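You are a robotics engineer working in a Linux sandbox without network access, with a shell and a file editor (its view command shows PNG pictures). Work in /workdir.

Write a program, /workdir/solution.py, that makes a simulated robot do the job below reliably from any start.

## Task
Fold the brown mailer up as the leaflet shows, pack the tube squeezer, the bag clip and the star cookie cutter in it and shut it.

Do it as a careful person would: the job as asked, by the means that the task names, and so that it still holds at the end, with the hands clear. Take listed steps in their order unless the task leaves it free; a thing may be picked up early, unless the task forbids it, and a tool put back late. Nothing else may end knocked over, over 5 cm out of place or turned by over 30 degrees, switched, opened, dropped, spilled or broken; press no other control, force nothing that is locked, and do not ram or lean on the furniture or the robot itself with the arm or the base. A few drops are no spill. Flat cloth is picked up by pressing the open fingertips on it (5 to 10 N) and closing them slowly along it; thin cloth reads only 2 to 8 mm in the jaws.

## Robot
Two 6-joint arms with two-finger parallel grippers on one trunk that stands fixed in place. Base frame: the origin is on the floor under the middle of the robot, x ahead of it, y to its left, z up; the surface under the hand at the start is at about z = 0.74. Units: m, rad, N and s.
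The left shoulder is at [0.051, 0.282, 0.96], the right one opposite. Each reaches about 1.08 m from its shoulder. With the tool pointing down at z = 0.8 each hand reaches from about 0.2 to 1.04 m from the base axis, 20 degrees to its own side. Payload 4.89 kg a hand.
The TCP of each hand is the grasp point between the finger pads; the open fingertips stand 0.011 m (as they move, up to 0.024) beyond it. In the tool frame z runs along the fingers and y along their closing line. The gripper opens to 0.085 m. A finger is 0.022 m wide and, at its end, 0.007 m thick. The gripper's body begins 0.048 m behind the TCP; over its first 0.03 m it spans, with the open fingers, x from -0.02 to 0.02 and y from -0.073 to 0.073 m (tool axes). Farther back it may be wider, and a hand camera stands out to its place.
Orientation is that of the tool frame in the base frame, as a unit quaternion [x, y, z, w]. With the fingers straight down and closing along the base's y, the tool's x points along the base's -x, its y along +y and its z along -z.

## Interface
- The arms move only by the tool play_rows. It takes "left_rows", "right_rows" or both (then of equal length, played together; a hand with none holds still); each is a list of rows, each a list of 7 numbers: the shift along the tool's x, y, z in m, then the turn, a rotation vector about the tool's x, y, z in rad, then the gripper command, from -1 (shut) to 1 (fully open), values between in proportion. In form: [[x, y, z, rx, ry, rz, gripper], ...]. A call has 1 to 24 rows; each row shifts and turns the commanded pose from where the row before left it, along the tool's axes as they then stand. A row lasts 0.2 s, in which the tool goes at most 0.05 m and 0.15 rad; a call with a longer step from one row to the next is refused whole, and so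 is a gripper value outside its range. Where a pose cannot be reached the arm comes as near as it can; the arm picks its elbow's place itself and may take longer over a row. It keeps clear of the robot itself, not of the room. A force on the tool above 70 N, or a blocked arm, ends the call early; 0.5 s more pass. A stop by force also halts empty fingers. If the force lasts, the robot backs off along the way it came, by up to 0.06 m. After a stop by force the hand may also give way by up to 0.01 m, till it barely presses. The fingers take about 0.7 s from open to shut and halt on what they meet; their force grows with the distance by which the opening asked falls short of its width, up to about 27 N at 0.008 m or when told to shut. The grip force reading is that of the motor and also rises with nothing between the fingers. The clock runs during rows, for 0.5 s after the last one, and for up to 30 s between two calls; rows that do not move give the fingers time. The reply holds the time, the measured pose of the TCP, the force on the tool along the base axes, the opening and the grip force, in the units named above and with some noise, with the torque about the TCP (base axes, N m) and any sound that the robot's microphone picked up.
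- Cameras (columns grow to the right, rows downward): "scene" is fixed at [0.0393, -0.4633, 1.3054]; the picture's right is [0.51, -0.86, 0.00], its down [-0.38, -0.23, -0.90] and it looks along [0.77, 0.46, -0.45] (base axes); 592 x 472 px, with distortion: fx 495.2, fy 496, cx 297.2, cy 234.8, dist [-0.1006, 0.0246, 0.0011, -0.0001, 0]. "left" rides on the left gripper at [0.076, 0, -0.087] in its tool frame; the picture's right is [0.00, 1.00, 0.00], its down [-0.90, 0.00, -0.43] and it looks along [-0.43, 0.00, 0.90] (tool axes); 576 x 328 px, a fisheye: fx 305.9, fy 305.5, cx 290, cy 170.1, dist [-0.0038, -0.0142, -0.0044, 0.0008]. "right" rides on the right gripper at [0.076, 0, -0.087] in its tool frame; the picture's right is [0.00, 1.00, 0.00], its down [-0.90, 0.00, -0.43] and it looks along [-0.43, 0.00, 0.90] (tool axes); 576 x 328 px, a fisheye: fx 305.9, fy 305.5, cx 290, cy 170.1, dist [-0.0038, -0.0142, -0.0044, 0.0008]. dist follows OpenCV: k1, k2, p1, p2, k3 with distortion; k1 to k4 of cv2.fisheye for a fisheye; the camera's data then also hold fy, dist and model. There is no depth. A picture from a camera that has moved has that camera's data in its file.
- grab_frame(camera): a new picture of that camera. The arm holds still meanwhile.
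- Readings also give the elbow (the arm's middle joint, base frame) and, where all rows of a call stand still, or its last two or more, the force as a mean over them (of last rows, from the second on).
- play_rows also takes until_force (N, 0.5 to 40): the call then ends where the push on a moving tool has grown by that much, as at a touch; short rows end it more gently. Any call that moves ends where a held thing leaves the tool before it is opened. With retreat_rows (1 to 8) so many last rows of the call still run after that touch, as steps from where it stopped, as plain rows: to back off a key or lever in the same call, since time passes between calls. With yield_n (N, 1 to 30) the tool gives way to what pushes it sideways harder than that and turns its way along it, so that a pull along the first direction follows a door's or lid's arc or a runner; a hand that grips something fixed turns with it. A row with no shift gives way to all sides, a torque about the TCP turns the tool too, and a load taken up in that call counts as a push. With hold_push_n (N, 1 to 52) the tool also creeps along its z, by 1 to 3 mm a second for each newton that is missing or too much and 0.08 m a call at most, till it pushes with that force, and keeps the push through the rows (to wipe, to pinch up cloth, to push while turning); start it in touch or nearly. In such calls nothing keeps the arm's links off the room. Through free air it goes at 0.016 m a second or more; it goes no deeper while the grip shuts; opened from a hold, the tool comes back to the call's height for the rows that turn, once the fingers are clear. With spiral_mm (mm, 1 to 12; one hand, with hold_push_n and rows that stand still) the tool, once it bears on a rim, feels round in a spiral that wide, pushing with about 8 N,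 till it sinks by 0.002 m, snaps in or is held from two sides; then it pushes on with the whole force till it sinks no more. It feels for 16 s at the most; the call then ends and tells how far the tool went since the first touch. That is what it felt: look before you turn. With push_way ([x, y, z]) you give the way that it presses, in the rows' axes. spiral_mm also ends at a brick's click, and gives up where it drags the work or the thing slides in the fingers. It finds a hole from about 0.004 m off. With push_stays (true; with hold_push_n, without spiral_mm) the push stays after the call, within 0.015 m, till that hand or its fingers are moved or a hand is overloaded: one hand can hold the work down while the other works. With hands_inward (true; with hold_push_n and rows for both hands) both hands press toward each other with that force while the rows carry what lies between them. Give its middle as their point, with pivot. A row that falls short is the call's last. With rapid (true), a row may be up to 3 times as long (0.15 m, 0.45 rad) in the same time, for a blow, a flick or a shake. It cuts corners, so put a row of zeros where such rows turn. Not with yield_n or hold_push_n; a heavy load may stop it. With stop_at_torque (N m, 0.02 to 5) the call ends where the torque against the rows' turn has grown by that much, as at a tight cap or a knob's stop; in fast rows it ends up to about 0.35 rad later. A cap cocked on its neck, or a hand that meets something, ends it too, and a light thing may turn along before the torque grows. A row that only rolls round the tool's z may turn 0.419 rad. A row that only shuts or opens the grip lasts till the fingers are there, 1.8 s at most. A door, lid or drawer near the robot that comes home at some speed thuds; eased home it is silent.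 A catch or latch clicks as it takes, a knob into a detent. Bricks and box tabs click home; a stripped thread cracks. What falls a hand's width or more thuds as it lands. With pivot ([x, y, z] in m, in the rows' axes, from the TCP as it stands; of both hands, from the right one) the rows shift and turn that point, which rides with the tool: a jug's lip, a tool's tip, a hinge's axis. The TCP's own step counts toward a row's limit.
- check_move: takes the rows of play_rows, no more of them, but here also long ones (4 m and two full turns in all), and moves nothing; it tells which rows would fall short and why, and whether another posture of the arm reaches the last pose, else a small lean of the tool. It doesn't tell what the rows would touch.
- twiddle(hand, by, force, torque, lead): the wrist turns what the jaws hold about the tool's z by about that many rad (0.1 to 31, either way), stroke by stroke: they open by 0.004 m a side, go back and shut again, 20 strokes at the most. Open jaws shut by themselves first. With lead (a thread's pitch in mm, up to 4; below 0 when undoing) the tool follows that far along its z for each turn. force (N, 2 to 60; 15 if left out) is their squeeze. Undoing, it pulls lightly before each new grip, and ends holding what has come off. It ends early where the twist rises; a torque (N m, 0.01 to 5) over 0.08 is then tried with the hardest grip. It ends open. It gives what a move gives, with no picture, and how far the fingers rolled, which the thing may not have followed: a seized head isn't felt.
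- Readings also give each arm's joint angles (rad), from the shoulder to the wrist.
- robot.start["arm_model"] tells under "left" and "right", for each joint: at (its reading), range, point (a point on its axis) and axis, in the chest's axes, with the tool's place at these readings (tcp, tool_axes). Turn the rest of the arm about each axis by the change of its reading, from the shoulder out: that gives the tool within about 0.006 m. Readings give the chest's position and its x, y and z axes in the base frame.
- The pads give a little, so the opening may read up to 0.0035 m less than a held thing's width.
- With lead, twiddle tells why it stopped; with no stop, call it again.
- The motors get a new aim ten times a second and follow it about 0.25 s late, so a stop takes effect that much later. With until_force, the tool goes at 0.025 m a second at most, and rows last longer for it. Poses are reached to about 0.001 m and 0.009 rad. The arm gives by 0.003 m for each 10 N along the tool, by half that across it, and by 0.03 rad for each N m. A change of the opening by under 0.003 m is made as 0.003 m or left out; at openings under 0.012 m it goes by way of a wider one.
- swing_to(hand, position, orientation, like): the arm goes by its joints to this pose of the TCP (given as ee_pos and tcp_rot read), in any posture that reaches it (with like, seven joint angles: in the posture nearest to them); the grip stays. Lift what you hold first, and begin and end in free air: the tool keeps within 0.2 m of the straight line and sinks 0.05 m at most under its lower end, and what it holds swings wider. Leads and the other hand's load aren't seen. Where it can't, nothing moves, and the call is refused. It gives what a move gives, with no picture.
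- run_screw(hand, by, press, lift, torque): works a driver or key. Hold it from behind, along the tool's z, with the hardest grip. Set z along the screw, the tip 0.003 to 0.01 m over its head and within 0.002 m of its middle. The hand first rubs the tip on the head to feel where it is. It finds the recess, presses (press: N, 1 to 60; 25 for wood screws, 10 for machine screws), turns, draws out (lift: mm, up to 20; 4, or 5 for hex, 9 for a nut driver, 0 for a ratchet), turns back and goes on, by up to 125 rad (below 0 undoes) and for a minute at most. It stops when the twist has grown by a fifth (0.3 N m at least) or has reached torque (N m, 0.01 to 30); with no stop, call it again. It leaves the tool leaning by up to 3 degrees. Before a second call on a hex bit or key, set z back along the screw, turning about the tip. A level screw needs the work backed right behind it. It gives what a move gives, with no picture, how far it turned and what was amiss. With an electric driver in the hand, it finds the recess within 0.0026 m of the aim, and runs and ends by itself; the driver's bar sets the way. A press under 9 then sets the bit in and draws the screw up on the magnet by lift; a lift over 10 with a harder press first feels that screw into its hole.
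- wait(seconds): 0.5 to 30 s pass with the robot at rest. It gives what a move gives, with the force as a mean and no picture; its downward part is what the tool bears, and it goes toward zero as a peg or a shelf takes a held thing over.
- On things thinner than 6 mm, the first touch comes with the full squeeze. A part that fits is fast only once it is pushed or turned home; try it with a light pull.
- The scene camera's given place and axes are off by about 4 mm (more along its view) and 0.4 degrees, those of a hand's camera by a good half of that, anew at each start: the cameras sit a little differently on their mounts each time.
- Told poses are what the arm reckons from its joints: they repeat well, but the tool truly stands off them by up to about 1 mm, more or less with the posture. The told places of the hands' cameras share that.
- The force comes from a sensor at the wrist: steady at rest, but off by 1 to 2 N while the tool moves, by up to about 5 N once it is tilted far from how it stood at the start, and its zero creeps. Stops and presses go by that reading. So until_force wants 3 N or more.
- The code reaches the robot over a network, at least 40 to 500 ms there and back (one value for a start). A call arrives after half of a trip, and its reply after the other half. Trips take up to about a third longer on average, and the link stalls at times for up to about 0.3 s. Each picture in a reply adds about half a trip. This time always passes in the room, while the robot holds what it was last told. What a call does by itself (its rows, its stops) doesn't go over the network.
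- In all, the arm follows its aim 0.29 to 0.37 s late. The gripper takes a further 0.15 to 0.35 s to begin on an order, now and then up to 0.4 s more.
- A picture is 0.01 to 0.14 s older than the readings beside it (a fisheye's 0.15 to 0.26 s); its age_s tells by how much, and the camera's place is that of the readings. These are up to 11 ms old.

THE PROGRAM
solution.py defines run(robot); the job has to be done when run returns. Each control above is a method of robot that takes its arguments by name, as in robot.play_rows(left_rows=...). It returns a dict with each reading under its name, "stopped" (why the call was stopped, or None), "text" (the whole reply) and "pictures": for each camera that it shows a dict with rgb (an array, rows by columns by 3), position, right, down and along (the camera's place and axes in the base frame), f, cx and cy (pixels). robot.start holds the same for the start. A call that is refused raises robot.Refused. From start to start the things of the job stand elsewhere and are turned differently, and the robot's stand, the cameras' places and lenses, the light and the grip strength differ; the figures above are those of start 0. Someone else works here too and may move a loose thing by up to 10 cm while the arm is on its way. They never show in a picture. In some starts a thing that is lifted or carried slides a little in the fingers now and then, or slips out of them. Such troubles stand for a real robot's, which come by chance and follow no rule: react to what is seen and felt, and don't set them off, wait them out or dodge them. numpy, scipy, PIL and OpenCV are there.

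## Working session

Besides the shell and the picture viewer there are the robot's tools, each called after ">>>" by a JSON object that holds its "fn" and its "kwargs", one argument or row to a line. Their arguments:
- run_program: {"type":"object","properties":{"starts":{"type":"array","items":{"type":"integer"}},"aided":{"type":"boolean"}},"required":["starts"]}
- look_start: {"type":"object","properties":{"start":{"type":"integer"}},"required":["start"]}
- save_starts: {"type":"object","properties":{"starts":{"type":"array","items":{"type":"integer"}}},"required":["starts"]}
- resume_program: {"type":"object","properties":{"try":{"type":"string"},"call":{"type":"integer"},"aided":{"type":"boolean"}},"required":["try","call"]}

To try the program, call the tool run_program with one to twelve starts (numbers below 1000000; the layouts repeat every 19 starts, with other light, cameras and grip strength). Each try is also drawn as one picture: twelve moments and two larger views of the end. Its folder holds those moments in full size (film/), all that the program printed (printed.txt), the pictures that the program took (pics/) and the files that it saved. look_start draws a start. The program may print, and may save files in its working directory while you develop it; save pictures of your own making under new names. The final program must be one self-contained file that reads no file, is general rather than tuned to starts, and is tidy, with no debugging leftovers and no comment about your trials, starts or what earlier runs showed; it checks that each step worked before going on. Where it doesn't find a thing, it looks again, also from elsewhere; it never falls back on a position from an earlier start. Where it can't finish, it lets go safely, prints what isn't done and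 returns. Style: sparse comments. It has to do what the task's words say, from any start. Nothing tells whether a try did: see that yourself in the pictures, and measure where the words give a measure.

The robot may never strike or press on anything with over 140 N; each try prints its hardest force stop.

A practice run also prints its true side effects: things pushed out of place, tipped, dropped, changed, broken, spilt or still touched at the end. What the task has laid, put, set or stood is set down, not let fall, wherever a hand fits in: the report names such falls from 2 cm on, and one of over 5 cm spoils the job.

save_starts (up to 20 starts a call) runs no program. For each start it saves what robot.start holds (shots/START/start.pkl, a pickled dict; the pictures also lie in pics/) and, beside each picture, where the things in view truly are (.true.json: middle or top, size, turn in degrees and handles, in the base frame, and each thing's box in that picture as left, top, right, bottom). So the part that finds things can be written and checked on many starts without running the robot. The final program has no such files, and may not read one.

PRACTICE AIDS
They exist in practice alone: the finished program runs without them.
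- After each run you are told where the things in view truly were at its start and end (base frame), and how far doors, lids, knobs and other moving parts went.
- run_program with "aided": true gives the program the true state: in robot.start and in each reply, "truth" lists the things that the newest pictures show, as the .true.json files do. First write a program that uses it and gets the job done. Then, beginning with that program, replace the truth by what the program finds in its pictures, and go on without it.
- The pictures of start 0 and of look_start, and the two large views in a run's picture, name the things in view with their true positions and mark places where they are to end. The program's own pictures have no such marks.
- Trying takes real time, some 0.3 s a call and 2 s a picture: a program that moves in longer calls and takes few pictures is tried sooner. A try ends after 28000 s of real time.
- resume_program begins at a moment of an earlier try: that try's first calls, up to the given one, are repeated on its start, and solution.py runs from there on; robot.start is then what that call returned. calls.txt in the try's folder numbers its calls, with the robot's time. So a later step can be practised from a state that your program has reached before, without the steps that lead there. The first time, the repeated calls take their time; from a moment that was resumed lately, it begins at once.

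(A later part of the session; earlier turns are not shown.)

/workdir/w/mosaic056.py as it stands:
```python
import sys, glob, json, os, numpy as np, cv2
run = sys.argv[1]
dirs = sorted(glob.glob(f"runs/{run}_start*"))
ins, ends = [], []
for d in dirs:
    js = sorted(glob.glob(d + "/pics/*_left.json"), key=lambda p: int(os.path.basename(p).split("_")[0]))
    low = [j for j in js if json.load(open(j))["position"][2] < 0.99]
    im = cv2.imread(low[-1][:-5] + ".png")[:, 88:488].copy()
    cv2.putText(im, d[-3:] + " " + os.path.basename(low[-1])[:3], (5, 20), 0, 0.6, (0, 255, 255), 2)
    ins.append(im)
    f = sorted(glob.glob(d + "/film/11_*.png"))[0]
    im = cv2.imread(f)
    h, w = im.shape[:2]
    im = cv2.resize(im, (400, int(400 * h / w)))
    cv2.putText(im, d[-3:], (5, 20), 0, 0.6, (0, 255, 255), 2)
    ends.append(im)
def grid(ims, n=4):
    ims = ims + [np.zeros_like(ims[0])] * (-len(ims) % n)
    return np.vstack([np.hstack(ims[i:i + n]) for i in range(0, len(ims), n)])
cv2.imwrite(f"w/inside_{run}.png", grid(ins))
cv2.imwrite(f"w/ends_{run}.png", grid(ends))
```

>>> {"fn": "run_program", "kwargs": {
  "starts": [120,121,122,123,124,125,126,127,128,129]
}}

```text
start 120: the program ran to its end; ended at 1042 s after 434 calls; force stops 0; side effects: none; picture: runs/058_start120/film.png
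truly, at the start (base frame, m): brown mailer middle [0.696, 0.016, 0.741], turned -83.0 degrees; tube squeezer middle [0.569, -0.184, 0.748], turned 91.0 degrees; brown mailer inside top [0.7, 0.017, 0.743], turned -83.0 degrees; bag clip middle [0.828, 0.282, 0.748], turned 165.0 degrees; star cookie cutter middle [0.693, 0.47, 0.748], turned -11.0 degrees; brown mailer right front ear middle [0.629, -0.105, 0.741], turned to -0.0 degrees (shut 90.0, open 0.0); brown mailer right wall top middle [0.716, -0.142, 0.741], turned to -0.0 degrees (shut 90.0, open 0.0); brown mailer right inner wall middle [0.72, -0.176, 0.741], turned to -0.0 degrees (shut 90.0, open 0.0); brown mailer right outer wall middle [0.711, -0.108, 0.741], turned to -0.0 degrees (shut 90.0, open 0.0); brown mailer front wall middle [0.614, 0.006, 0.741], turned to 0.0 degrees (shut 90.0, open 0.0); brown mailer left inner wall middle [0.671, 0.209, 0.741], turned to -0.0 degrees (shut 90.0, open 0.0); brown mailer left wall top middle [0.676, 0.175, 0.741], turned to -0.0 degrees (shut 90.0, open 0.0); brown mailer right back ear middle [0.791, -0.085, 0.741], turned to 0.0 degrees (shut 90.0, open 0.0); brown mailer left front ear middle [0.601, 0.118, 0.741], turned to -0.0 degrees (shut 90.0, open 0.0); brown mailer left outer wall middle [0.68, 0.14, 0.741], turned to -0.0 degrees (shut 90.0, open 0.0); brown mailer back wall middle [0.778, 0.027, 0.741], turned to -0.0 degrees (shut 90.0, open 0.0)
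truly, at the end (base frame, m): brown mailer left wall top middle [0.616, 0.211, 0.805], turned to 89.6 degrees (shut 90.0, open 0.0); brown mailer right wall top middle [0.61, 0.03, 0.804], turned to 94.1 degrees (shut 90.0, open 0.0); brown mailer left lid wing middle [0.618, 0.2, 0.779], turned to 96.4 degrees (shut 90.0, open 0.0); brown mailer right lid wing middle [0.612, 0.042, 0.779], turned to 99.6 degrees (shut 90.0, open 0.0); brown mailer left outer wall middle [0.617, 0.214, 0.773], turned to 89.6 degrees (shut 90.0, open 0.0); brown mailer left inner wall middle [0.616, 0.207, 0.774], turned to 89.7 degrees (shut 90.0, open 0.0); brown mailer right outer wall middle [0.61, 0.027, 0.773], turned to 89.6 degrees (shut 90.0, open 0.0); brown mailer right inner wall middle [0.61, 0.034, 0.773], turned to 85.2 degrees (shut 90.0, open 0.0); brown mailer lid middle [0.614, 0.12, 0.802], turned to 91.5 degrees (shut 90.0, open 0.0); brown mailer back wall middle [0.664, 0.119, 0.773], turned to 91.1 degrees (shut 90.0, open 0.0); brown mailer front wall middle [0.561, 0.122, 0.773], turned to 89.3 degrees (shut 90.0, open 0.0)
truly, parts that move: brown mailer right front ear turns from 90 (shut) to 0 (open) degrees: -0 at the start, -22.1 to 149.9 on the way, 89.4 at the end; brown mailer right wall top turns from 90 (shut) to 0 (open) degrees: -0 at the start, -0 to 94.8 on the way, 94.1 at the end; brown mailer right inner wall turns from 90 (shut) to 0 (open) degrees: -0 at the start, -0 to 105.9 on the way, 85.2 at the end; brown mailer right outer wall turns from 90 (shut) to 0 (open) degrees: -0 at the start, -0.1 to 90.4 on the way, 89.6 at the end; brown mailer front wall turns from 90 (shut) to 0 (open) degrees: 0 at the start, 0 to 144.4 on the way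, 89.3 at the end; brown mailer left inner wall turns from 90 (shut) to 0 (open) degrees: -0 at the start, -0 to 120.2 on the way, 89.7 at the end; brown mailer left wall top turns from 90 (shut) to 0 (open) degrees: -0 at the start, -0 to 90.6 on the way, 89.6 at the end; brown mailer right back ear turns from 90 (shut) to 0 (open) degrees: 0 at the start, -25.8 to 151.8 on the way, 89.5 at the end

start 121: the program ran to its end; ended at 939 s after 417 calls; force stops 0; side effects: none; picture: runs/058_start121/film.png
truly, at the start (base frame, m): brown mailer middle [0.629, 0.033, 0.741], turned 118.0 degrees; tube squeezer middle [0.529, -0.361, 0.748], turned -150.0 degrees; brown mailer inside top [0.625, 0.031, 0.743], turned 118.0 degrees; bag clip middle [0.487, 0.232, 0.748], turned -147.0 degrees; star cookie cutter middle [0.487, 0.339, 0.748], turned 162.0 degrees; brown mailer left lid wing middle [0.533, -0.137, 0.741], turned to 0.0 degrees (shut 90.0, open 0.0); brown mailer left back ear middle [0.609, -0.105, 0.741], turned to 0.0 degrees (shut 90.0, open 0.0); brown mailer right inner wall middle [0.538, 0.204, 0.741], turned to -0.0 degrees (shut 90.0, open 0.0); brown mailer lid middle [0.483, -0.044, 0.741], turned to -0.0 degrees (shut 90.0, open 0.0); brown mailer back wall middle [0.555, -0.006, 0.741], turned to -0.0 degrees (shut 90.0, open 0.0); brown mailer tuck flap middle [0.415, -0.08, 0.741], turned to -0.0 degrees (shut 90.0, open 0.0); brown mailer right wall top middle [0.554, 0.174, 0.741], turned to -0.0 degrees (shut 90.0, open 0.0); brown mailer left outer wall middle [0.687, -0.077, 0.741], turned to -0.0 degrees (shut 90.0, open 0.0); brown mailer left wall top middle [0.704, -0.108, 0.741], turned to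 -0.0 degrees (shut 90.0, open 0.0); brown mailer left inner wall middle [0.719, -0.138, 0.741], turned to -0.0 degrees (shut 90.0, open 0.0); brown mailer right outer wall middle [0.57, 0.144, 0.741], turned to -0.0 degrees (shut 90.0, open 0.0)
truly, at the end (base frame, m): brown mailer left wall top middle [0.489, 0.211, 0.805], turned to 87.2 degrees (shut 90.0, open 0.0); brown mailer right wall top middle [0.484, 0.031, 0.804], turned to 92.8 degrees (shut 90.0, open 0.0); brown mailer left lid wing middle [0.49, 0.201, 0.779], turned to 95.2 degrees (shut 90.0, open 0.0); brown mailer right lid wing middle [0.486, 0.041, 0.779], turned to 94.4 degrees (shut 90.0, open 0.0); brown mailer left outer wall middle [0.489, 0.215, 0.773], turned to 89.6 degrees (shut 90.0, open 0.0); brown mailer left inner wall middle [0.489, 0.208, 0.774], turned to 92.2 degrees (shut 90.0, open 0.0); brown mailer right outer wall middle [0.484, 0.028, 0.773], turned to 89.6 degrees (shut 90.0, open 0.0); brown mailer right inner wall middle [0.484, 0.035, 0.774], turned to 86.6 degrees (shut 90.0, open 0.0); brown mailer lid middle [0.486, 0.121, 0.802], turned to 91.5 degrees (shut 90.0, open 0.0); brown mailer back wall middle [0.537, 0.12, 0.773], turned to 91.1 degrees (shut 90.0, open 0.0); brown mailer tuck flap middle [0.437, 0.123, 0.772], turned to 88.1 degrees (shut 90.0, open 0.0); brown mailer front wall middle [0.434, 0.123, 0.773], turned to 89.2 degrees (shut 90.0, open 0.0)
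truly, parts that move: brown mailer left lid wing turns from 90 (shut) to 0 (open) degrees: 0 at the start, -0.5 to 161.3 on the way, 95.2 at the end; brown mailer left back ear turns from 90 (shut) to 0 (open) degrees: 0 at the start, -27.3 to 148.1 on the way, 89.5 at the end; brown mailer right inner wall turns from 90 (shut) to 0 (open) degrees: -0 at the start, -0 to 121.8 on the way, 86.6 at the end; brown mailer lid turns from 90 (shut) to 0 (open) degrees: -0 at the start, -75 to 91.5 on the way, 91.5 at the end; brown mailer back wall turns from 90 (shut) to 0 (open) degrees: -0 at the start, -0 to 146.3 on the way, 91.1 at the end; brown mailer tuck flap turns from 90 (shut) to 0 (open) degrees: -0 at the start, -0 to 111.6 on the way, 88.1 at the end; brown mailer right wall top turns from 90 (shut) to 0 (open) degrees: -0 at the start, -0.1 to 94.7 on the way, 92.8 at the end; brown mailer left outer wall turns from 90 (shut) to 0 (open) degrees: -0 at the start, -0.1 to 90.4 on the way, 89.6 at the end

start 122: the program ran to its end; ended at 954 s after 422 calls; force stops 0; side effects: none; picture: runs/058_start122/film.png
truly, at the start (base frame, m): brown mailer middle [0.548, -0.023, 0.741], turned -93.0 degrees; tube squeezer middle [0.465, -0.336, 0.748], turned -26.0 degrees; brown mailer inside top [0.552, -0.024, 0.743], turned -93.0 degrees; bag clip middle [0.684, 0.178, 0.748], turned -75.0 degrees; star cookie cutter middle [0.411, 0.117, 0.748], turned 159.0 degrees; leaflet middle [0.907, -0.412, 0.873], turned -84.0 degrees; brown mailer right inner wall middle [0.536, -0.217, 0.741], turned to -0.0 degrees (shut 90.0, open 0.0); brown mailer right lid wing middle [0.705, -0.138, 0.741], turned to 0.0 degrees (shut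 90.0, open 0.0); brown mailer right wall top middle [0.538, -0.183, 0.741], turned to -0.0 degrees (shut 90.0, open 0.0); brown mailer right back ear middle [0.622, -0.141, 0.741], turned to 0.0 degrees (shut 90.0, open 0.0); brown mailer left inner wall middle [0.56, 0.17, 0.741], turned to -0.0 degrees (shut 90.0, open 0.0); brown mailer right outer wall middle [0.54, -0.148, 0.741], turned to -0.0 degrees (shut 90.0, open 0.0); brown mailer left wall top middle [0.557, 0.136, 0.741], turned to -0.0 degrees (shut 90.0, open 0.0); stock carton middle [0.965, 0.5, 0.85], turned -94.0 degrees; brown mailer left back ear middle [0.636, 0.084, 0.741], turned to 0.0 degrees (shut 90.0, open 0.0); brown mailer left outer wall middle [0.555, 0.101, 0.741], turned to -0.0 degrees (shut 90.0, open 0.0)
truly, at the end (base frame, m): brown mailer left wall top middle [0.488, 0.214, 0.805], turned to 85.8 degrees (shut 90.0, open 0.0); brown mailer right wall top middle [0.487, 0.033, 0.804], turned to 92.9 degrees (shut 90.0, open 0.0); brown mailer left lid wing middle [0.489, 0.203, 0.779], turned to 95.7 degrees (shut 90.0, open 0.0); brown mailer right lid wing middle [0.489, 0.043, 0.779], turned to 94.8 degrees (shut 90.0, open 0.0); brown mailer left outer wall middle [0.488, 0.217, 0.773], turned to 89.6 degrees (shut 90.0, open 0.0); brown mailer left inner wall middle [0.488, 0.21, 0.774], turned to 93.5 degrees (shut 90.0, open 0.0); brown mailer right outer wall middle [0.487, 0.03, 0.773], turned to 89.6 degrees (shut 90.0, open 0.0); brown mailer right inner wall middle [0.487, 0.037, 0.774], turned to 86.4 degrees (shut 90.0, open 0.0); brown mailer lid middle [0.488, 0.123, 0.802], turned to 91.5 degrees (shut 90.0, open 0.0); brown mailer back wall middle [0.538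, 0.123, 0.773], turned to 91.1 degrees (shut 90.0, open 0.0); brown mailer tuck flap middle [0.439, 0.124, 0.772], turned to 88.1 degrees (shut 90.0, open 0.0); brown mailer front wall middle [0.436, 0.124, 0.773], turned to 89.2 degrees (shut 90.0, open 0.0)
truly, parts that move: brown mailer right inner wall turns from 90 (shut) to 0 (open) degrees: -0 at the start, -0 to 122.5 on the way, 86.4 at the end; brown mailer right lid wing turns from 90 (shut) to 0 (open) degrees: 0 at the start, 0 to 162 on the way, 94.8 at the end; brown mailer right wall top turns from 90 (shut) to 0 (open) degrees: -0 at the start, -0.2 to 93.3 on the way, 92.9 at the end; brown mailer right back ear turns from 90 (shut) to 0 (open) degrees: 0 at the start, -25.5 to 150.1 on the way, 89.5 at the end; brown mailer left inner wall turns from 90 (shut) to 0 (open) degrees: -0 at the start, -0 to 119.7 on the way, 93.5 at the end; brown mailer right outer wall turns from 90 (shut) to 0 (open) degrees: -0 at the start, -0.1 to 90.4 on the way, 89.6 at the end; brown mailer left wall top turns from 90 (shut) to 0 (open) degrees: -0 at the start, -0 to 86.7 on the way, 85.8 at the end; brown mailer left back ear turns from 90 (shut) to 0 (open) degrees: 0 at the start, -25.5 to 149.8 on the way, 89.5 at the end

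start 123: the program ran to its end; ended at 963 s after 428 calls; force stops 0; side effects: none; picture: runs/058_start123/film.png
truly, at the start (base frame, m): brown mailer middle [0.701, 0.119, 0.741], turned 143.0 degrees; tube squeezer middle [0.616, -0.274, 0.748], turned 8.0 degrees; brown mailer inside top [0.699, 0.116, 0.743], turned 143.0 degrees; bag clip middle [0.861, 0.299, 0.748], turned -26.0 degrees; star cookie cutter middle [0.541, 0.358, 0.748], turned -160.0 degrees; brown mailer right inner wall middle [0.547, 0.237, 0.741], turned to -0.0 degrees (shut 90.0, open 0.0); brown mailer right front ear middle [0.661, 0.252, 0.741], turned to -0.0 degrees (shut 90.0, open 0.0); brown mailer right wall top middle [0.574, 0.216, 0.741], turned to -0.0 degrees (shut 90.0, open 0.0); brown mailer right outer wall middle [0.601, 0.195, 0.741], turned to -0.0 degrees (shut 90.0, open 0.0); brown mailer tuck flap middle [0.554, -0.073, 0.741], turned to -0.0 degrees (shut 90.0, open 0.0); brown mailer lid middle [0.601, -0.012, 0.741], turned to -0.0 degrees (shut 90.0, open 0.0); brown mailer left lid wing middle [0.685, -0.075, 0.741], turned to 0.0 degrees (shut 90.0, open 0.0); brown mailer right back ear middle [0.562, 0.123, 0.741], turned to 0.0 degrees (shut 90.0, open 0.0); brown mailer front wall middle [0.751, 0.185, 0.741], turned to 0.0 degrees (shut 90.0, open 0.0); brown mailer right lid wing middle [0.518, 0.052, 0.741], turned to 0.0 degrees (shut 90.0, open 0.0); brown mailer back wall middle [0.651, 0.053, 0.741], turned to -0.0 degrees (shut 90.0, open 0.0)
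truly, at the end (base frame, m): brown mailer left wall top middle [0.511, 0.212, 0.805], turned to 82.5 degrees (shut 90.0, open 0.0); brown mailer right wall top middle [0.514, 0.032, 0.804], turned to 93.6 degrees (shut 90.0, open 0.0); brown mailer left lid wing middle [0.512, 0.202, 0.779], turned to 95.6 degrees (shut 90.0, open 0.0); brown mailer right lid wing middle [0.515, 0.042, 0.779], turned to 94.2 degrees (shut 90.0, open 0.0); brown mailer left inner wall middle [0.511, 0.209, 0.775], turned to 96.8 degrees (shut 90.0, open 0.0); brown mailer left outer wall middle [0.51, 0.216, 0.773], turned to 89.6 degrees (shut 90.0, open 0.0); brown mailer right outer wall middle [0.514, 0.029, 0.773], turned to 89.6 degrees (shut 90.0, open 0.0); brown mailer right inner wall middle [0.514, 0.036, 0.773], turned to 85.7 degrees (shut 90.0, open 0.0); brown mailer lid middle [0.512, 0.122, 0.802], turned to 91.5 degrees (shut 90.0, open 0.0); brown mailer back wall middle [0.563, 0.123, 0.773], turned to 91.1 degrees (shut 90.0, open 0.0); brown mailer front wall middle [0.46, 0.121, 0.773], turned to 89.2 degrees (shut 90.0, open 0.0)
truly, parts that move: brown mailer right inner wall turns from 90 (shut) to 0 (open) degrees: -0 at the start, -0 to 123.8 on the way, 85.7 at the end; brown mailer right front ear turns from 90 (shut) to 0 (open) degrees: -0 at the start, -23.9 to 152.7 on the way, 89.4 at the end; brown mailer right wall top turns from 90 (shut) to 0 (open) degrees: -0 at the start, -0.1 to 94.3 on the way, 93.6 at the end; brown mailer right outer wall turns from 90 (shut) to 0 (open) degrees: -0 at the start, -0 to 90.4 on the way, 89.6 at the end; brown mailer tuck flap turns from 90 (shut) to 0 (open) degrees: -0 at the start, -0 to 120 on the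 way, 88.1 at the end; brown mailer lid turns from 90 (shut) to 0 (open) degrees: -0 at the start, -75.5 to 91.5 on the way, 91.5 at the end; brown mailer left lid wing turns from 90 (shut) to 0 (open) degrees: 0 at the start, -0.3 to 163 on the way, 95.6 at the end; brown mailer right back ear turns from 90 (shut) to 0 (open) degrees: 0 at the start, -27.3 to 150.6 on the way, 89.5 at the end

start 124: the program ran to its end; ended at 1042 s after 424 calls; force stops 0; side effects: none; picture: runs/058_start124/film.png
truly, at the start (base frame, m): brown mailer middle [0.528, 0.024, 0.741], turned -97.0 degrees; tube squeezer middle [0.598, -0.262, 0.748], turned -103.0 degrees; brown mailer inside top [0.532, 0.023, 0.743], turned -97.0 degrees; bag clip middle [0.601, 0.336, 0.748], turned -73.0 degrees; star cookie cutter middle [0.688, 0.19, 0.748], turned -95.0 degrees; brown mailer left inner wall middle [0.552, 0.216, 0.741], turned to -0.0 degrees (shut 90.0, open 0.0); brown mailer left wall top middle [0.548, 0.182, 0.741], turned to -0.0 degrees (shut 90.0, open 0.0); brown mailer left outer wall middle [0.544, 0.148, 0.741], turned to -0.0 degrees (shut 90.0, open 0.0); brown mailer left front ear middle [0.461, 0.146, 0.741], turned to -0.0 degrees (shut 90.0, open 0.0); brown mailer left back ear middle [0.623, 0.125, 0.741], turned to 0.0 degrees (shut 90.0, open 0.0); brown mailer right inner wall middle [0.504, -0.168, 0.741], turned to -0.0 degrees (shut 90.0, open 0.0); brown mailer right back ear middle [0.595, -0.098, 0.741], turned to 0.0 degrees (shut 90.0, open 0.0); brown mailer right wall top middle [0.508, -0.135, 0.741], turned to -0.0 degrees (shut 90.0, open 0.0); brown mailer right outer wall middle [0.512, -0.1, 0.741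], turned to -0.0 degrees (shut 90.0, open 0.0); brown mailer right lid wing middle [0.678, -0.101, 0.742], turned to 0.0 degrees (shut 90.0, open 0.0); brown mailer left lid wing middle [0.704, 0.107, 0.741], turned to 0.0 degrees (shut 90.0, open 0.0)
truly, at the end (base frame, m): brown mailer left wall top middle [0.512, 0.215, 0.804], turned to 92.6 degrees (shut 90.0, open 0.0); brown mailer right wall top middle [0.511, 0.034, 0.804], turned to 93.5 degrees (shut 90.0, open 0.0); brown mailer left lid wing middle [0.513, 0.205, 0.779], turned to 94.5 degrees (shut 90.0, open 0.0); brown mailer right lid wing middle [0.512, 0.044, 0.779], turned to 94.2 degrees (shut 90.0, open 0.0); brown mailer left outer wall middle [0.512, 0.218, 0.773], turned to 89.6 degrees (shut 90.0, open 0.0); brown mailer left inner wall middle [0.512, 0.211, 0.774], turned to 86.7 degrees (shut 90.0, open 0.0); brown mailer right outer wall middle [0.511, 0.031, 0.773], turned to 89.6 degrees (shut 90.0, open 0.0); brown mailer right inner wall middle [0.511, 0.038, 0.773], turned to 85.8 degrees (shut 90.0, open 0.0); brown mailer lid middle [0.512, 0.125, 0.802], turned to 91.5 degrees (shut 90.0, open 0.0); brown mailer back wall middle [0.562, 0.124, 0.773], turned to 91.1 degrees (shut 90.0, open 0.0); brown mailer front wall middle [0.459, 0.125, 0.773], turned to 89.3 degrees (shut 90.0, open 0.0); leaflet middle [0.895, -0.254, 0.873], turned -87.0 degrees
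truly, parts that move: brown mailer left inner wall turns from 90 (shut) to 0 (open) degrees: -0 at the start, -0 to 121.3 on the way, 86.7 at the end; brown mailer left wall top turns from 90 (shut) to 0 (open) degrees: -0 at the start, -0 to 93.9 on the way, 92.6 at the end; brown mailer left outer wall turns from 90 (shut) to 0 (open) degrees: -0 at the start, -0 to 90.5 on the way, 89.6 at the end; brown mailer left front ear turns from 90 (shut) to 0 (open) degrees: -0 at the start, -23.4 to 152.7 on the way, 89.4 at the end; brown mailer left back ear turns from 90 (shut) to 0 (open) degrees: 0 at the start, -27.9 to 149.1 on the way, 89.5 at the end; brown mailer right inner wall turns from 90 (shut) to 0 (open) degrees: -0 at the start, -0 to 121.6 on the way, 85.8 at the end; brown mailer right back ear turns from 90 (shut) to 0 (open) degrees: 0 at the start, -27.9 to 151.1 on the way, 89.5 at the end; brown mailer right wall top turns from 90 (shut) to 0 (open) degrees: -0 at the start, -0.3 to 94.7 on the way, 93.5 at the end

start 125: the program ran to its end; ended at 991 s after 432 calls; force stops 0; side effects: none; picture: runs/058_start125/film.png
truly, at the start (base frame, m): brown mailer middle [0.731, -0.002, 0.741], turned -70.0 degrees; tube squeezer middle [0.733, -0.471, 0.748], turned -116.0 degrees; brown mailer inside top [0.735, -0.001, 0.743], turned -70.0 degrees; bag clip middle [0.812, 0.244, 0.748], turned -11.0 degrees; star cookie cutter middle [0.672, 0.323, 0.748], turned -69.0 degrees; brown mailer left inner wall middle [0.666, 0.18, 0.741], turned to -0.0 degrees (shut 90.0, open 0.0); brown mailer left wall top middle [0.677, 0.148, 0.741], turned to -0.0 degrees (shut 90.0, open 0.0); brown mailer left outer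 wall middle [0.689, 0.116, 0.741], turned to -0.0 degrees (shut 90.0, open 0.0); brown mailer right front ear middle [0.692, -0.135, 0.741], turned to -0.0 degrees (shut 90.0, open 0.0); brown mailer left back ear middle [0.77, 0.131, 0.741], turned to 0.0 degrees (shut 90.0, open 0.0); brown mailer left front ear middle [0.616, 0.076, 0.741], turned to -0.0 degrees (shut 90.0, open 0.0); brown mailer front wall middle [0.653, -0.03, 0.741], turned to 0.0 degrees (shut 90.0, open 0.0); brown mailer right outer wall middle [0.773, -0.12, 0.741], turned to -0.0 degrees (shut 90.0, open 0.0); brown mailer right wall top middle [0.785, -0.153, 0.741], turned to -0.0 degrees (shut 90.0, open 0.0); brown mailer right inner wall middle [0.796, -0.184, 0.741], turned to -0.0 degrees (shut 90.0, open 0.0); brown mailer left lid wing middle [0.85, 0.152, 0.741], turned to 0.0 degrees (shut 90.0, open 0.0)
truly, at the end (base frame, m): brown mailer left wall top middle [0.666, 0.212, 0.805], turned to 88.3 degrees (shut 90.0, open 0.0); brown mailer right wall top middle [0.663, 0.032, 0.804], turned to 93.8 degrees (shut 90.0, open 0.0); brown mailer left lid wing middle [0.667, 0.202, 0.779], turned to 93.6 degrees (shut 90.0, open 0.0); brown mailer right lid wing middle [0.665, 0.042, 0.779], turned to 94.2 degrees (shut 90.0, open 0.0); brown mailer left outer wall middle [0.666, 0.215, 0.773], turned to 89.6 degrees (shut 90.0, open 0.0); brown mailer right outer wall middle [0.663, 0.028, 0.773], turned to 89.6 degrees (shut 90.0, open 0.0); brown mailer left inner wall middle [0.665, 0.208, 0.774], turned to 91.1 degrees (shut 90.0, open 0.0); brown mailer right inner wall middle [0.663, 0.036, 0.773], turned to 85.5 degrees (shut 90.0, open 0.0); brown mailer lid middle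 [0.665, 0.122, 0.802], turned to 91.5 degrees (shut 90.0, open 0.0); brown mailer back wall middle [0.715, 0.121, 0.773], turned to 91.1 degrees (shut 90.0, open 0.0); brown mailer front wall middle [0.613, 0.123, 0.773], turned to 89.3 degrees (shut 90.0, open 0.0)
truly, parts that move: brown mailer left inner wall turns from 90 (shut) to 0 (open) degrees: -0 at the start, -0 to 121.4 on the way, 91.1 at the end; brown mailer left wall top turns from 90 (shut) to 0 (open) degrees: -0 at the start, -0 to 89.2 on the way, 88.3 at the end; brown mailer left outer wall turns from 90 (shut) to 0 (open) degrees: -0 at the start, -0.1 to 90.4 on the way, 89.6 at the end; brown mailer right front ear turns from 90 (shut) to 0 (open) degrees: -0 at the start, -19 to 150.1 on the way, 89.4 at the end; brown mailer left back ear turns from 90 (shut) to 0 (open) degrees: 0 at the start, -27.5 to 148.2 on the way, 89.5 at the end; brown mailer left front ear turns from 90 (shut) to 0 (open) degrees: -0 at the start, -19 to 153.7 on the way, 89.4 at the end; brown mailer front wall turns from 90 (shut) to 0 (open) degrees: 0 at the start, 0 to 143.3 on the way, 89.3 at the end; brown mailer right outer wall turns from 90 (shut) to 0 (open) degrees: -0 at the start, -0 to 90.4 on the way, 89.6 at the end

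start 126: the program ran to its end; ended at 980 s after 431 calls; force stops 0; side effects: none; picture: runs/058_start126/film.png
truly, at the start (base frame, m): brown mailer middle [0.67, -0.006, 0.741], turned -9.0 degrees; tube squeezer middle [0.583, -0.348, 0.748], turned -159.0 degrees; brown mailer inside top [0.671, -0.002, 0.743], turned -9.0 degrees; bag clip middle [0.635, 0.315, 0.748], turned 16.0 degrees; star cookie cutter middle [0.488, 0.187, 0.748], turned -64.0 degrees; brown mailer left lid wing middle [0.593, 0.173, 0.741], turned to 0.0 degrees (shut 90.0, open 0.0); brown mailer tuck flap middle [0.71, 0.233, 0.741], turned to -0.0 degrees (shut 90.0, open 0.0); brown mailer left back ear middle [0.573, 0.093, 0.741], turned to 0.0 degrees (shut 90.0, open 0.0); brown mailer lid middle [0.697, 0.157, 0.741], turned to -0.0 degrees (shut 90.0, open 0.0); brown mailer left front ear middle [0.546, -0.068, 0.741], turned to -0.0 degrees (shut 90.0, open 0.0); brown mailer back wall middle [0.684, 0.076, 0.741], turned to -0.0 degrees (shut 90.0, open 0.0); brown mailer left inner wall middle [0.479, 0.026, 0.741], turned to -0.0 degrees (shut 90.0, open 0.0); brown mailer left wall top middle [0.513, 0.02, 0.741], turned to -0.0 degrees (shut 90.0, open 0.0); brown mailer front wall middle [0.657, -0.087, 0.741], turned to 0.0 degrees (shut 90.0, open 0.0); brown mailer left outer wall middle [0.547, 0.014, 0.741], turned to -0.0 degrees (shut 90.0, open 0.0); brown mailer right lid wing middle [0.801, 0.139, 0.741], turned to 0.0 degrees (shut 90.0, open 0.0)
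truly, at the end (base frame, m): brown mailer left wall top middle [0.507, 0.21, 0.805], turned to 88.4 degrees (shut 90.0, open 0.0); brown mailer right wall top middle [0.507, 0.03, 0.804], turned to 92.6 degrees (shut 90.0, open 0.0); brown mailer left lid wing middle [0.509, 0.2, 0.779], turned to 93.5 degrees (shut 90.0, open 0.0); brown mailer right lid wing middle [0.509, 0.042, 0.779], turned to 99.7 degrees (shut 90.0, open 0.0); brown mailer right outer wall middle [0.507, 0.026, 0.773], turned to 89.6 degrees (shut 90.0, open 0.0); brown mailer left outer wall middle [0.507, 0.213, 0.773], turned to 89.6 degrees (shut 90.0, open 0.0); brown mailer left inner wall middle [0.507, 0.206, 0.774], turned to 91.0 degrees (shut 90.0, open 0.0); brown mailer right inner wall middle [0.507, 0.033, 0.774], turned to 86.7 degrees (shut 90.0, open 0.0); brown mailer lid middle [0.507, 0.12, 0.802], turned to 91.5 degrees (shut 90.0, open 0.0); brown mailer back wall middle [0.558, 0.12, 0.773], turned to 91.1 degrees (shut 90.0, open 0.0); brown mailer front wall middle [0.455, 0.12, 0.773], turned to 89.3 degrees (shut 90.0, open 0.0)
truly, parts that move: brown mailer left lid wing turns from 90 (shut) to 0 (open) degrees: 0 at the start, 0 to 159.4 on the way, 93.5 at the end; brown mailer tuck flap turns from 90 (shut) to 0 (open) degrees: -0 at the start, -0 to 111.9 on the way, 88.1 at the end; brown mailer left back ear turns from 90 (shut) to 0 (open) degrees: 0 at the start, -27.9 to 148.2 on the way, 89.5 at the end; brown mailer lid turns from 90 (shut) to 0 (open) degrees: -0 at the start, -75.7 to 91.5 on the way, 91.5 at the end; brown mailer left front ear turns from 90 (shut) to 0 (open) degrees: -0 at the start, -22.3 to 153.6 on the way, 89.4 at the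 end; brown mailer back wall turns from 90 (shut) to 0 (open) degrees: -0 at the start, -0 to 146.6 on the way, 91.1 at the end; brown mailer left inner wall turns from 90 (shut) to 0 (open) degrees: -0 at the start, -0 to 121.1 on the way, 91 at the end; brown mailer left wall top turns from 90 (shut) to 0 (open) degrees: -0 at the start, -0 to 89.1 on the way, 88.4 at the end

start 127: the program ran to its end; ended at 1145 s after 437 calls; force stops 0; side effects: none; picture: runs/058_start127/film.png
truly, at the start (base frame, m): brown mailer middle [0.702, -0.001, 0.741], turned -162.0 degrees; tube squeezer middle [0.602, -0.3, 0.748], turned -56.0 degrees; brown mailer inside top [0.704, -0.004, 0.743], turned -162.0 degrees; bag clip middle [0.795, 0.231, 0.748], turned -60.0 degrees; star cookie cutter middle [0.684, 0.215, 0.748], turned 73.0 degrees; brown mailer right lid wing middle [0.654, -0.19, 0.741], turned to 0.0 degrees (shut 90.0, open 0.0); brown mailer tuck flap middle [0.778, -0.231, 0.741], turned to -0.0 degrees (shut 90.0, open 0.0); brown mailer lid middle [0.754, -0.157, 0.741], turned to -0.0 degrees (shut 90.0, open 0.0); brown mailer right back ear middle [0.621, -0.113, 0.741], turned to 0.0 degrees (shut 90.0, open 0.0); brown mailer back wall middle [0.728, -0.08, 0.741], turned to -0.0 degrees (shut 90.0, open 0.0); brown mailer left front ear middle [0.784, 0.112, 0.741], turned to -0.0 degrees (shut 90.0, open 0.0); brown mailer front wall middle [0.676, 0.078, 0.741], turned to 0.0 degrees (shut 90.0, open 0.0); brown mailer left lid wing middle [0.854, -0.124, 0.741], turned to 0.0 degrees (shut 90.0, open 0.0); brown mailer right outer wall middle [0.584, -0.04, 0.741], turned to -0.0 degrees (shut 90.0, open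 0.0); brown mailer right wall top middle [0.551, -0.051, 0.741], turned to -0.0 degrees (shut 90.0, open 0.0); brown mailer right inner wall middle [0.518, -0.061, 0.741], turned to -0.0 degrees (shut 90.0, open 0.0)
truly, at the end (base frame, m): brown mailer left wall top middle [0.618, 0.209, 0.804], turned to 91.3 degrees (shut 90.0, open 0.0); brown mailer right wall top middle [0.614, 0.029, 0.804], turned to 93.1 degrees (shut 90.0, open 0.0); brown mailer left lid wing middle [0.619, 0.199, 0.779], turned to 93.8 degrees (shut 90.0, open 0.0); brown mailer right lid wing middle [0.616, 0.039, 0.779], turned to 94.8 degrees (shut 90.0, open 0.0); brown mailer left outer wall middle [0.618, 0.212, 0.773], turned to 89.6 degrees (shut 90.0, open 0.0); brown mailer left inner wall middle [0.618, 0.205, 0.774], turned to 88.0 degrees (shut 90.0, open 0.0); brown mailer right outer wall middle [0.614, 0.025, 0.773], turned to 89.6 degrees (shut 90.0, open 0.0); brown mailer right inner wall middle [0.614, 0.033, 0.773], turned to 86.3 degrees (shut 90.0, open 0.0); brown mailer lid middle [0.616, 0.119, 0.802], turned to 91.5 degrees (shut 90.0, open 0.0); brown mailer back wall middle [0.667, 0.118, 0.773], turned to 91.1 degrees (shut 90.0, open 0.0); brown mailer front wall middle [0.564, 0.12, 0.773], turned to 89.3 degrees (shut 90.0, open 0.0)
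truly, parts that move: brown mailer right lid wing turns from 90 (shut) to 0 (open) degrees: 0 at the start, 0 to 161.7 on the way, 94.8 at the end; brown mailer tuck flap turns from 90 (shut) to 0 (open) degrees: -0 at the start, -0 to 112.5 on the way, 88.1 at the end; brown mailer lid turns from 90 (shut) to 0 (open) degrees: -0 at the start, -75.1 to 91.5 on the way, 91.5 at the end; brown mailer right back ear turns from 90 (shut) to 0 (open) degrees: 0 at the start, -26 to 149.9 on the way, 89.5 at the end; brown mailer back wall turns from 90 (shut) to 0 (open) degrees: -0 at the start, -0 to 145.8 on the way, 91.1 at the end; brown mailer left front ear turns from 90 (shut) to 0 (open) degrees: -0 at the start, -21.7 to 151.5 on the way, 89.4 at the end; brown mailer front wall turns from 90 (shut) to 0 (open) degrees: 0 at the start, -0.2 to 144.3 on the way, 89.3 at the end; brown mailer left lid wing turns from 90 (shut) to 0 (open) degrees: 0 at the start, -0.2 to 159.5 on the way, 93.8 at the end

start 128: the program ran to its end; ended at 1167 s after 428 calls; force stops 0; side effects: none; picture: runs/058_start128/film.png
truly, at the start (base frame, m): brown mailer middle [0.5, -0.061, 0.741], turned -141.0 degrees; tube squeezer middle [0.458, -0.422, 0.748], turned 104.0 degrees; brown mailer inside top [0.502, -0.064, 0.743], turned -141.0 degrees; bag clip middle [0.661, 0.201, 0.748], turned 145.0 degrees; star cookie cutter middle [0.466, 0.251, 0.748], turned -73.0 degrees; brown mailer left inner wall middle [0.651, 0.06, 0.741], turned to -0.0 degrees (shut 90.0, open 0.0); brown mailer left wall top middle [0.624, 0.039, 0.741], turned to -0.0 degrees (shut 90.0, open 0.0); brown mailer left front ear middle [0.536, 0.073, 0.741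], turned to -0.0 degrees (shut 90.0, open 0.0); brown mailer left outer wall middle [0.597, 0.017, 0.741], turned to -0.0 degrees (shut 90.0, open 0.0); brown mailer right lid wing middle [0.521, -0.255, 0.741], turned to 0.0 degrees (shut 90.0, open 0.0); brown mailer right back ear middle [0.463, -0.195, 0.741], turned to 0.0 degrees (shut 90.0, open 0.0); brown mailer lid middle [0.603, -0.189, 0.741], turned to -0.0 degrees (shut 90.0, open 0.0); brown mailer back wall middle [0.552, -0.126, 0.741], turned to -0.0 degrees (shut 90.0, open 0.0); brown mailer left back ear middle [0.638, -0.054, 0.741], turned to 0.0 degrees (shut 90.0, open 0.0); brown mailer tuck flap middle [0.651, -0.25, 0.741], turned to -0.0 degrees (shut 90.0, open 0.0); brown mailer right outer wall middle [0.402, -0.14, 0.741], turned to -0.0 degrees (shut 90.0, open 0.0)
truly, at the end (base frame, m): brown mailer left wall top middle [0.491, 0.216, 0.805], turned to 88.7 degrees (shut 90.0, open 0.0); brown mailer right wall top middle [0.486, 0.036, 0.804], turned to 93.7 degrees (shut 90.0, open 0.0); brown mailer left lid wing middle [0.492, 0.207, 0.779], turned to 94.0 degrees (shut 90.0, open 0.0); brown mailer right lid wing middle [0.488, 0.046, 0.779], turned to 94.3 degrees (shut 90.0, open 0.0); brown mailer left outer wall middle [0.491, 0.22, 0.773], turned to 89.6 degrees (shut 90.0, open 0.0); brown mailer left inner wall middle [0.491, 0.213, 0.774], turned to 90.6 degrees (shut 90.0, open 0.0); brown mailer right outer wall middle [0.486, 0.033, 0.773], turned to 89.6 degrees (shut 90.0, open 0.0); brown mailer right inner wall middle [0.486, 0.04, 0.773], turned to 85.6 degrees (shut 90.0, open 0.0); brown mailer lid middle [0.489, 0.126, 0.802], turned to 91.5 degrees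 (shut 90.0, open 0.0); brown mailer back wall middle [0.54, 0.125, 0.773], turned to 91.1 degrees (shut 90.0, open 0.0); brown mailer front wall middle [0.437, 0.128, 0.773], turned to 89.3 degrees (shut 90.0, open 0.0)
truly, parts that move: brown mailer left inner wall turns from 90 (shut) to 0 (open) degrees: -0 at the start, -0 to 119.6 on the way, 90.6 at the end; brown mailer left wall top turns from 90 (shut) to 0 (open) degrees: -0 at the start, -0.2 to 89.8 on the way, 88.7 at the end; brown mailer left front ear turns from 90 (shut) to 0 (open) degrees: -0 at the start, -25.2 to 154.7 on the way, 89.4 at the end; brown mailer left outer wall turns from 90 (shut) to 0 (open) degrees: -0 at the start, -0.1 to 90.4 on the way, 89.6 at the end; brown mailer right lid wing turns from 90 (shut) to 0 (open) degrees: 0 at the start, 0 to 160.6 on the way, 94.3 at the end; brown mailer right back ear turns from 90 (shut) to 0 (open) degrees: 0 at the start, -27.9 to 149.9 on the way, 89.5 at the end; brown mailer lid turns from 90 (shut) to 0 (open) degrees: -0 at the start, -76.9 to 91.5 on the way, 91.5 at the end; brown mailer back wall turns from 90 (shut) to 0 (open) degrees: -0 at the start, -0 to 146.9 on the way, 91.1 at the end

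start 129: the program ran to its end; ended at 1062 s after 419 calls; force stops 0; side effects: none; picture: runs/058_start129/film.png
truly, at the start (base frame, m): brown mailer middle [0.812, 0.021, 0.741], turned 104.0 degrees; tube squeezer middle [0.576, -0.439, 0.748], turned 58.0 degrees; brown mailer inside top [0.808, 0.02, 0.743], turned 104.0 degrees; bag clip middle [0.748, 0.333, 0.748], turned -84.0 degrees; star cookie cutter middle [0.564, 0.279, 0.748], turned 115.0 degrees; brown mailer left lid wing middle [0.678, -0.121, 0.741], turned to 0.0 degrees (shut 90.0, open 0.0); brown mailer right inner wall middle [0.765, 0.209, 0.741], turned to -0.0 degrees (shut 90.0, open 0.0); brown mailer left back ear middle [0.76, -0.108, 0.741], turned to 0.0 degrees (shut 90.0, open 0.0); brown mailer tuck flap middle [0.577, -0.038, 0.741], turned to -0.0 degrees (shut 90.0, open 0.0); brown mailer right wall top middle [0.773, 0.176, 0.741], turned to -0.0 degrees (shut 90.0, open 0.0); brown mailer lid middle [0.652, -0.019, 0.741], turned to -0.0 degrees (shut 90.0, open 0.0); brown mailer right back ear middle [0.705, 0.11, 0.741], turned to 0.0 degrees (shut 90.0, open 0.0); brown mailer right outer wall middle [0.781, 0.142, 0.741], turned to -0.0 degrees (shut 90.0, open 0.0); brown mailer back wall middle [0.731, 0.001, 0.741], turned to -0.0 degrees (shut 90.0, open 0.0); brown mailer right lid wing middle [0.627, 0.083, 0.741], turned to 0.0 degrees (shut 90.0, open 0.0); brown mailer left wall top middle [0.851, -0.134, 0.741], turned to -0.0 degrees (shut 90.0, open 0.0)
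truly, at the end (base frame, m): brown mailer left wall top middle [0.569, 0.21, 0.805], turned to 89.9 degrees (shut 90.0, open 0.0); brown mailer right wall top middle [0.565, 0.03, 0.804], turned to 93.5 degrees (shut 90.0, open 0.0); brown mailer left lid wing middle [0.571, 0.2, 0.779], turned to 94.3 degrees (shut 90.0, open 0.0); brown mailer right lid wing middle [0.567, 0.04, 0.779], turned to 94.2 degrees (shut 90.0, open 0.0); brown mailer left outer wall middle [0.569, 0.214, 0.773], turned to 89.6 degrees (shut 90.0, open 0.0); brown mailer right outer wall middle [0.565, 0.027, 0.773], turned to 89.6 degrees (shut 90.0, open 0.0); brown mailer left inner wall middle [0.569, 0.206, 0.774], turned to 89.5 degrees (shut 90.0, open 0.0); brown mailer right inner wall middle [0.565, 0.034, 0.773], turned to 85.8 degrees (shut 90.0, open 0.0); brown mailer lid middle [0.567, 0.12, 0.802], turned to 91.5 degrees (shut 90.0, open 0.0); brown mailer back wall middle [0.618, 0.119, 0.773], turned to 91.1 degrees (shut 90.0, open 0.0); brown mailer front wall middle [0.515, 0.121, 0.773], turned to 89.3 degrees (shut 90.0, open 0.0)
truly, parts that move: brown mailer left lid wing turns from 90 (shut) to 0 (open) degrees: 0 at the start, 0 to 160.3 on the way, 94.3 at the end; brown mailer right inner wall turns from 90 (shut) to 0 (open) degrees: -0 at the start, -0 to 118.6 on the way, 85.8 at the end; brown mailer left back ear turns from 90 (shut) to 0 (open) degrees: 0 at the start, -27.9 to 147.9 on the way, 89.5 at the end; brown mailer tuck flap turns from 90 (shut) to 0 (open) degrees: -0 at the start, -0 to 112.4 on the way, 88.1 at the end; brown mailer right wall top turns from 90 (shut) to 0 (open) degrees: -0 at the start, -0 to 94.7 on the way, 93.5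 at the end; brown mailer lid turns from 90 (shut) to 0 (open) degrees: -0 at the start, -76.2 to 91.5 on the way, 91.5 at the end; brown mailer right back ear turns from 90 (shut) to 0 (open) degrees: 0 at the start, -27.9 to 146.5 on the way, 89.5 at the end; brown mailer right outer wall turns from 90 (shut) to 0 (open) degrees: -0 at the start, -0.1 to 90.4 on the way, 89.6 at the end
```

```bash
cd /workdir && python3 w/mosaic056.py 058; for d in runs/058_start*; do echo -n "$(cat $d/printed.txt)"; done; for r in runs/04[39]_start*; do echo -n "$r: "; grep "^LOOK" $r/log.txt | grep -o " [lr]w=[0-9]*/[0-9]*?\?" | tr -d '\n'; echo; done; for s in 120 121 126 123 103; do f=$(ls runs/05[68]_start$s/calls.txt); echo "$s: $(awk '$4=="wait"{printf "%s ", $1}' $f)"; done
```

```text
runs/043_start19:  rw=97/99 lw=99/100
runs/043_start20:  rw=98/100 lw=98/100
runs/043_start21:  rw=96/99 lw=96/99
runs/043_start22:  rw=97/100 lw=97/100
runs/043_start23:  rw=97/100 lw=97/99
runs/043_start28:  rw=95/99 lw=99/100
runs/043_start29:  rw=97/99 lw=98/99
runs/043_start30:  rw=98/100 lw=97/100
runs/043_start32:  rw=96/99 lw=96/100
runs/043_start35:  rw=97/99 lw=100/100
runs/043_start36:  rw=97/99 lw=100/100
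runs/043_start37:  rw=96/99 lw=99/100
runs/049_start24:  rw=97/98 lw=99/99
runs/049_start25:  rw=95/99 lw=100/100
runs/049_start26:  rw=97/99 lw=99/99
runs/049_start27:  rw=96/99 lw=98/99
runs/049_start31:  rw=96/99 lw=96/99
runs/049_start33:  rw=95/99 lw=99/99
runs/049_start34:  rw=96/99 lw=97/98
runs/049_start39:  rw=97/100 lw=97/99
runs/049_start47:  rw=95/99 lw=97/99
120: 95 100 125 130 139 166 171 190 195 214 220 262 268 292 308 324 408 420 428 
121: 96 101 123 128 137 164 169 187 192 213 219 260 266 293 308 391 403 411 
126: 91 96 120 125 134 160 165 184 189 209 215 256 262 290 305 321 404 417 425 
123: 107 112 134 139 148 175 180 199 204 223 229 270 276 303 319 401 413 422 
103: 95 100 122 127 136 162 167 186 191 209 215 267 273 293 309 400 412 420 
```

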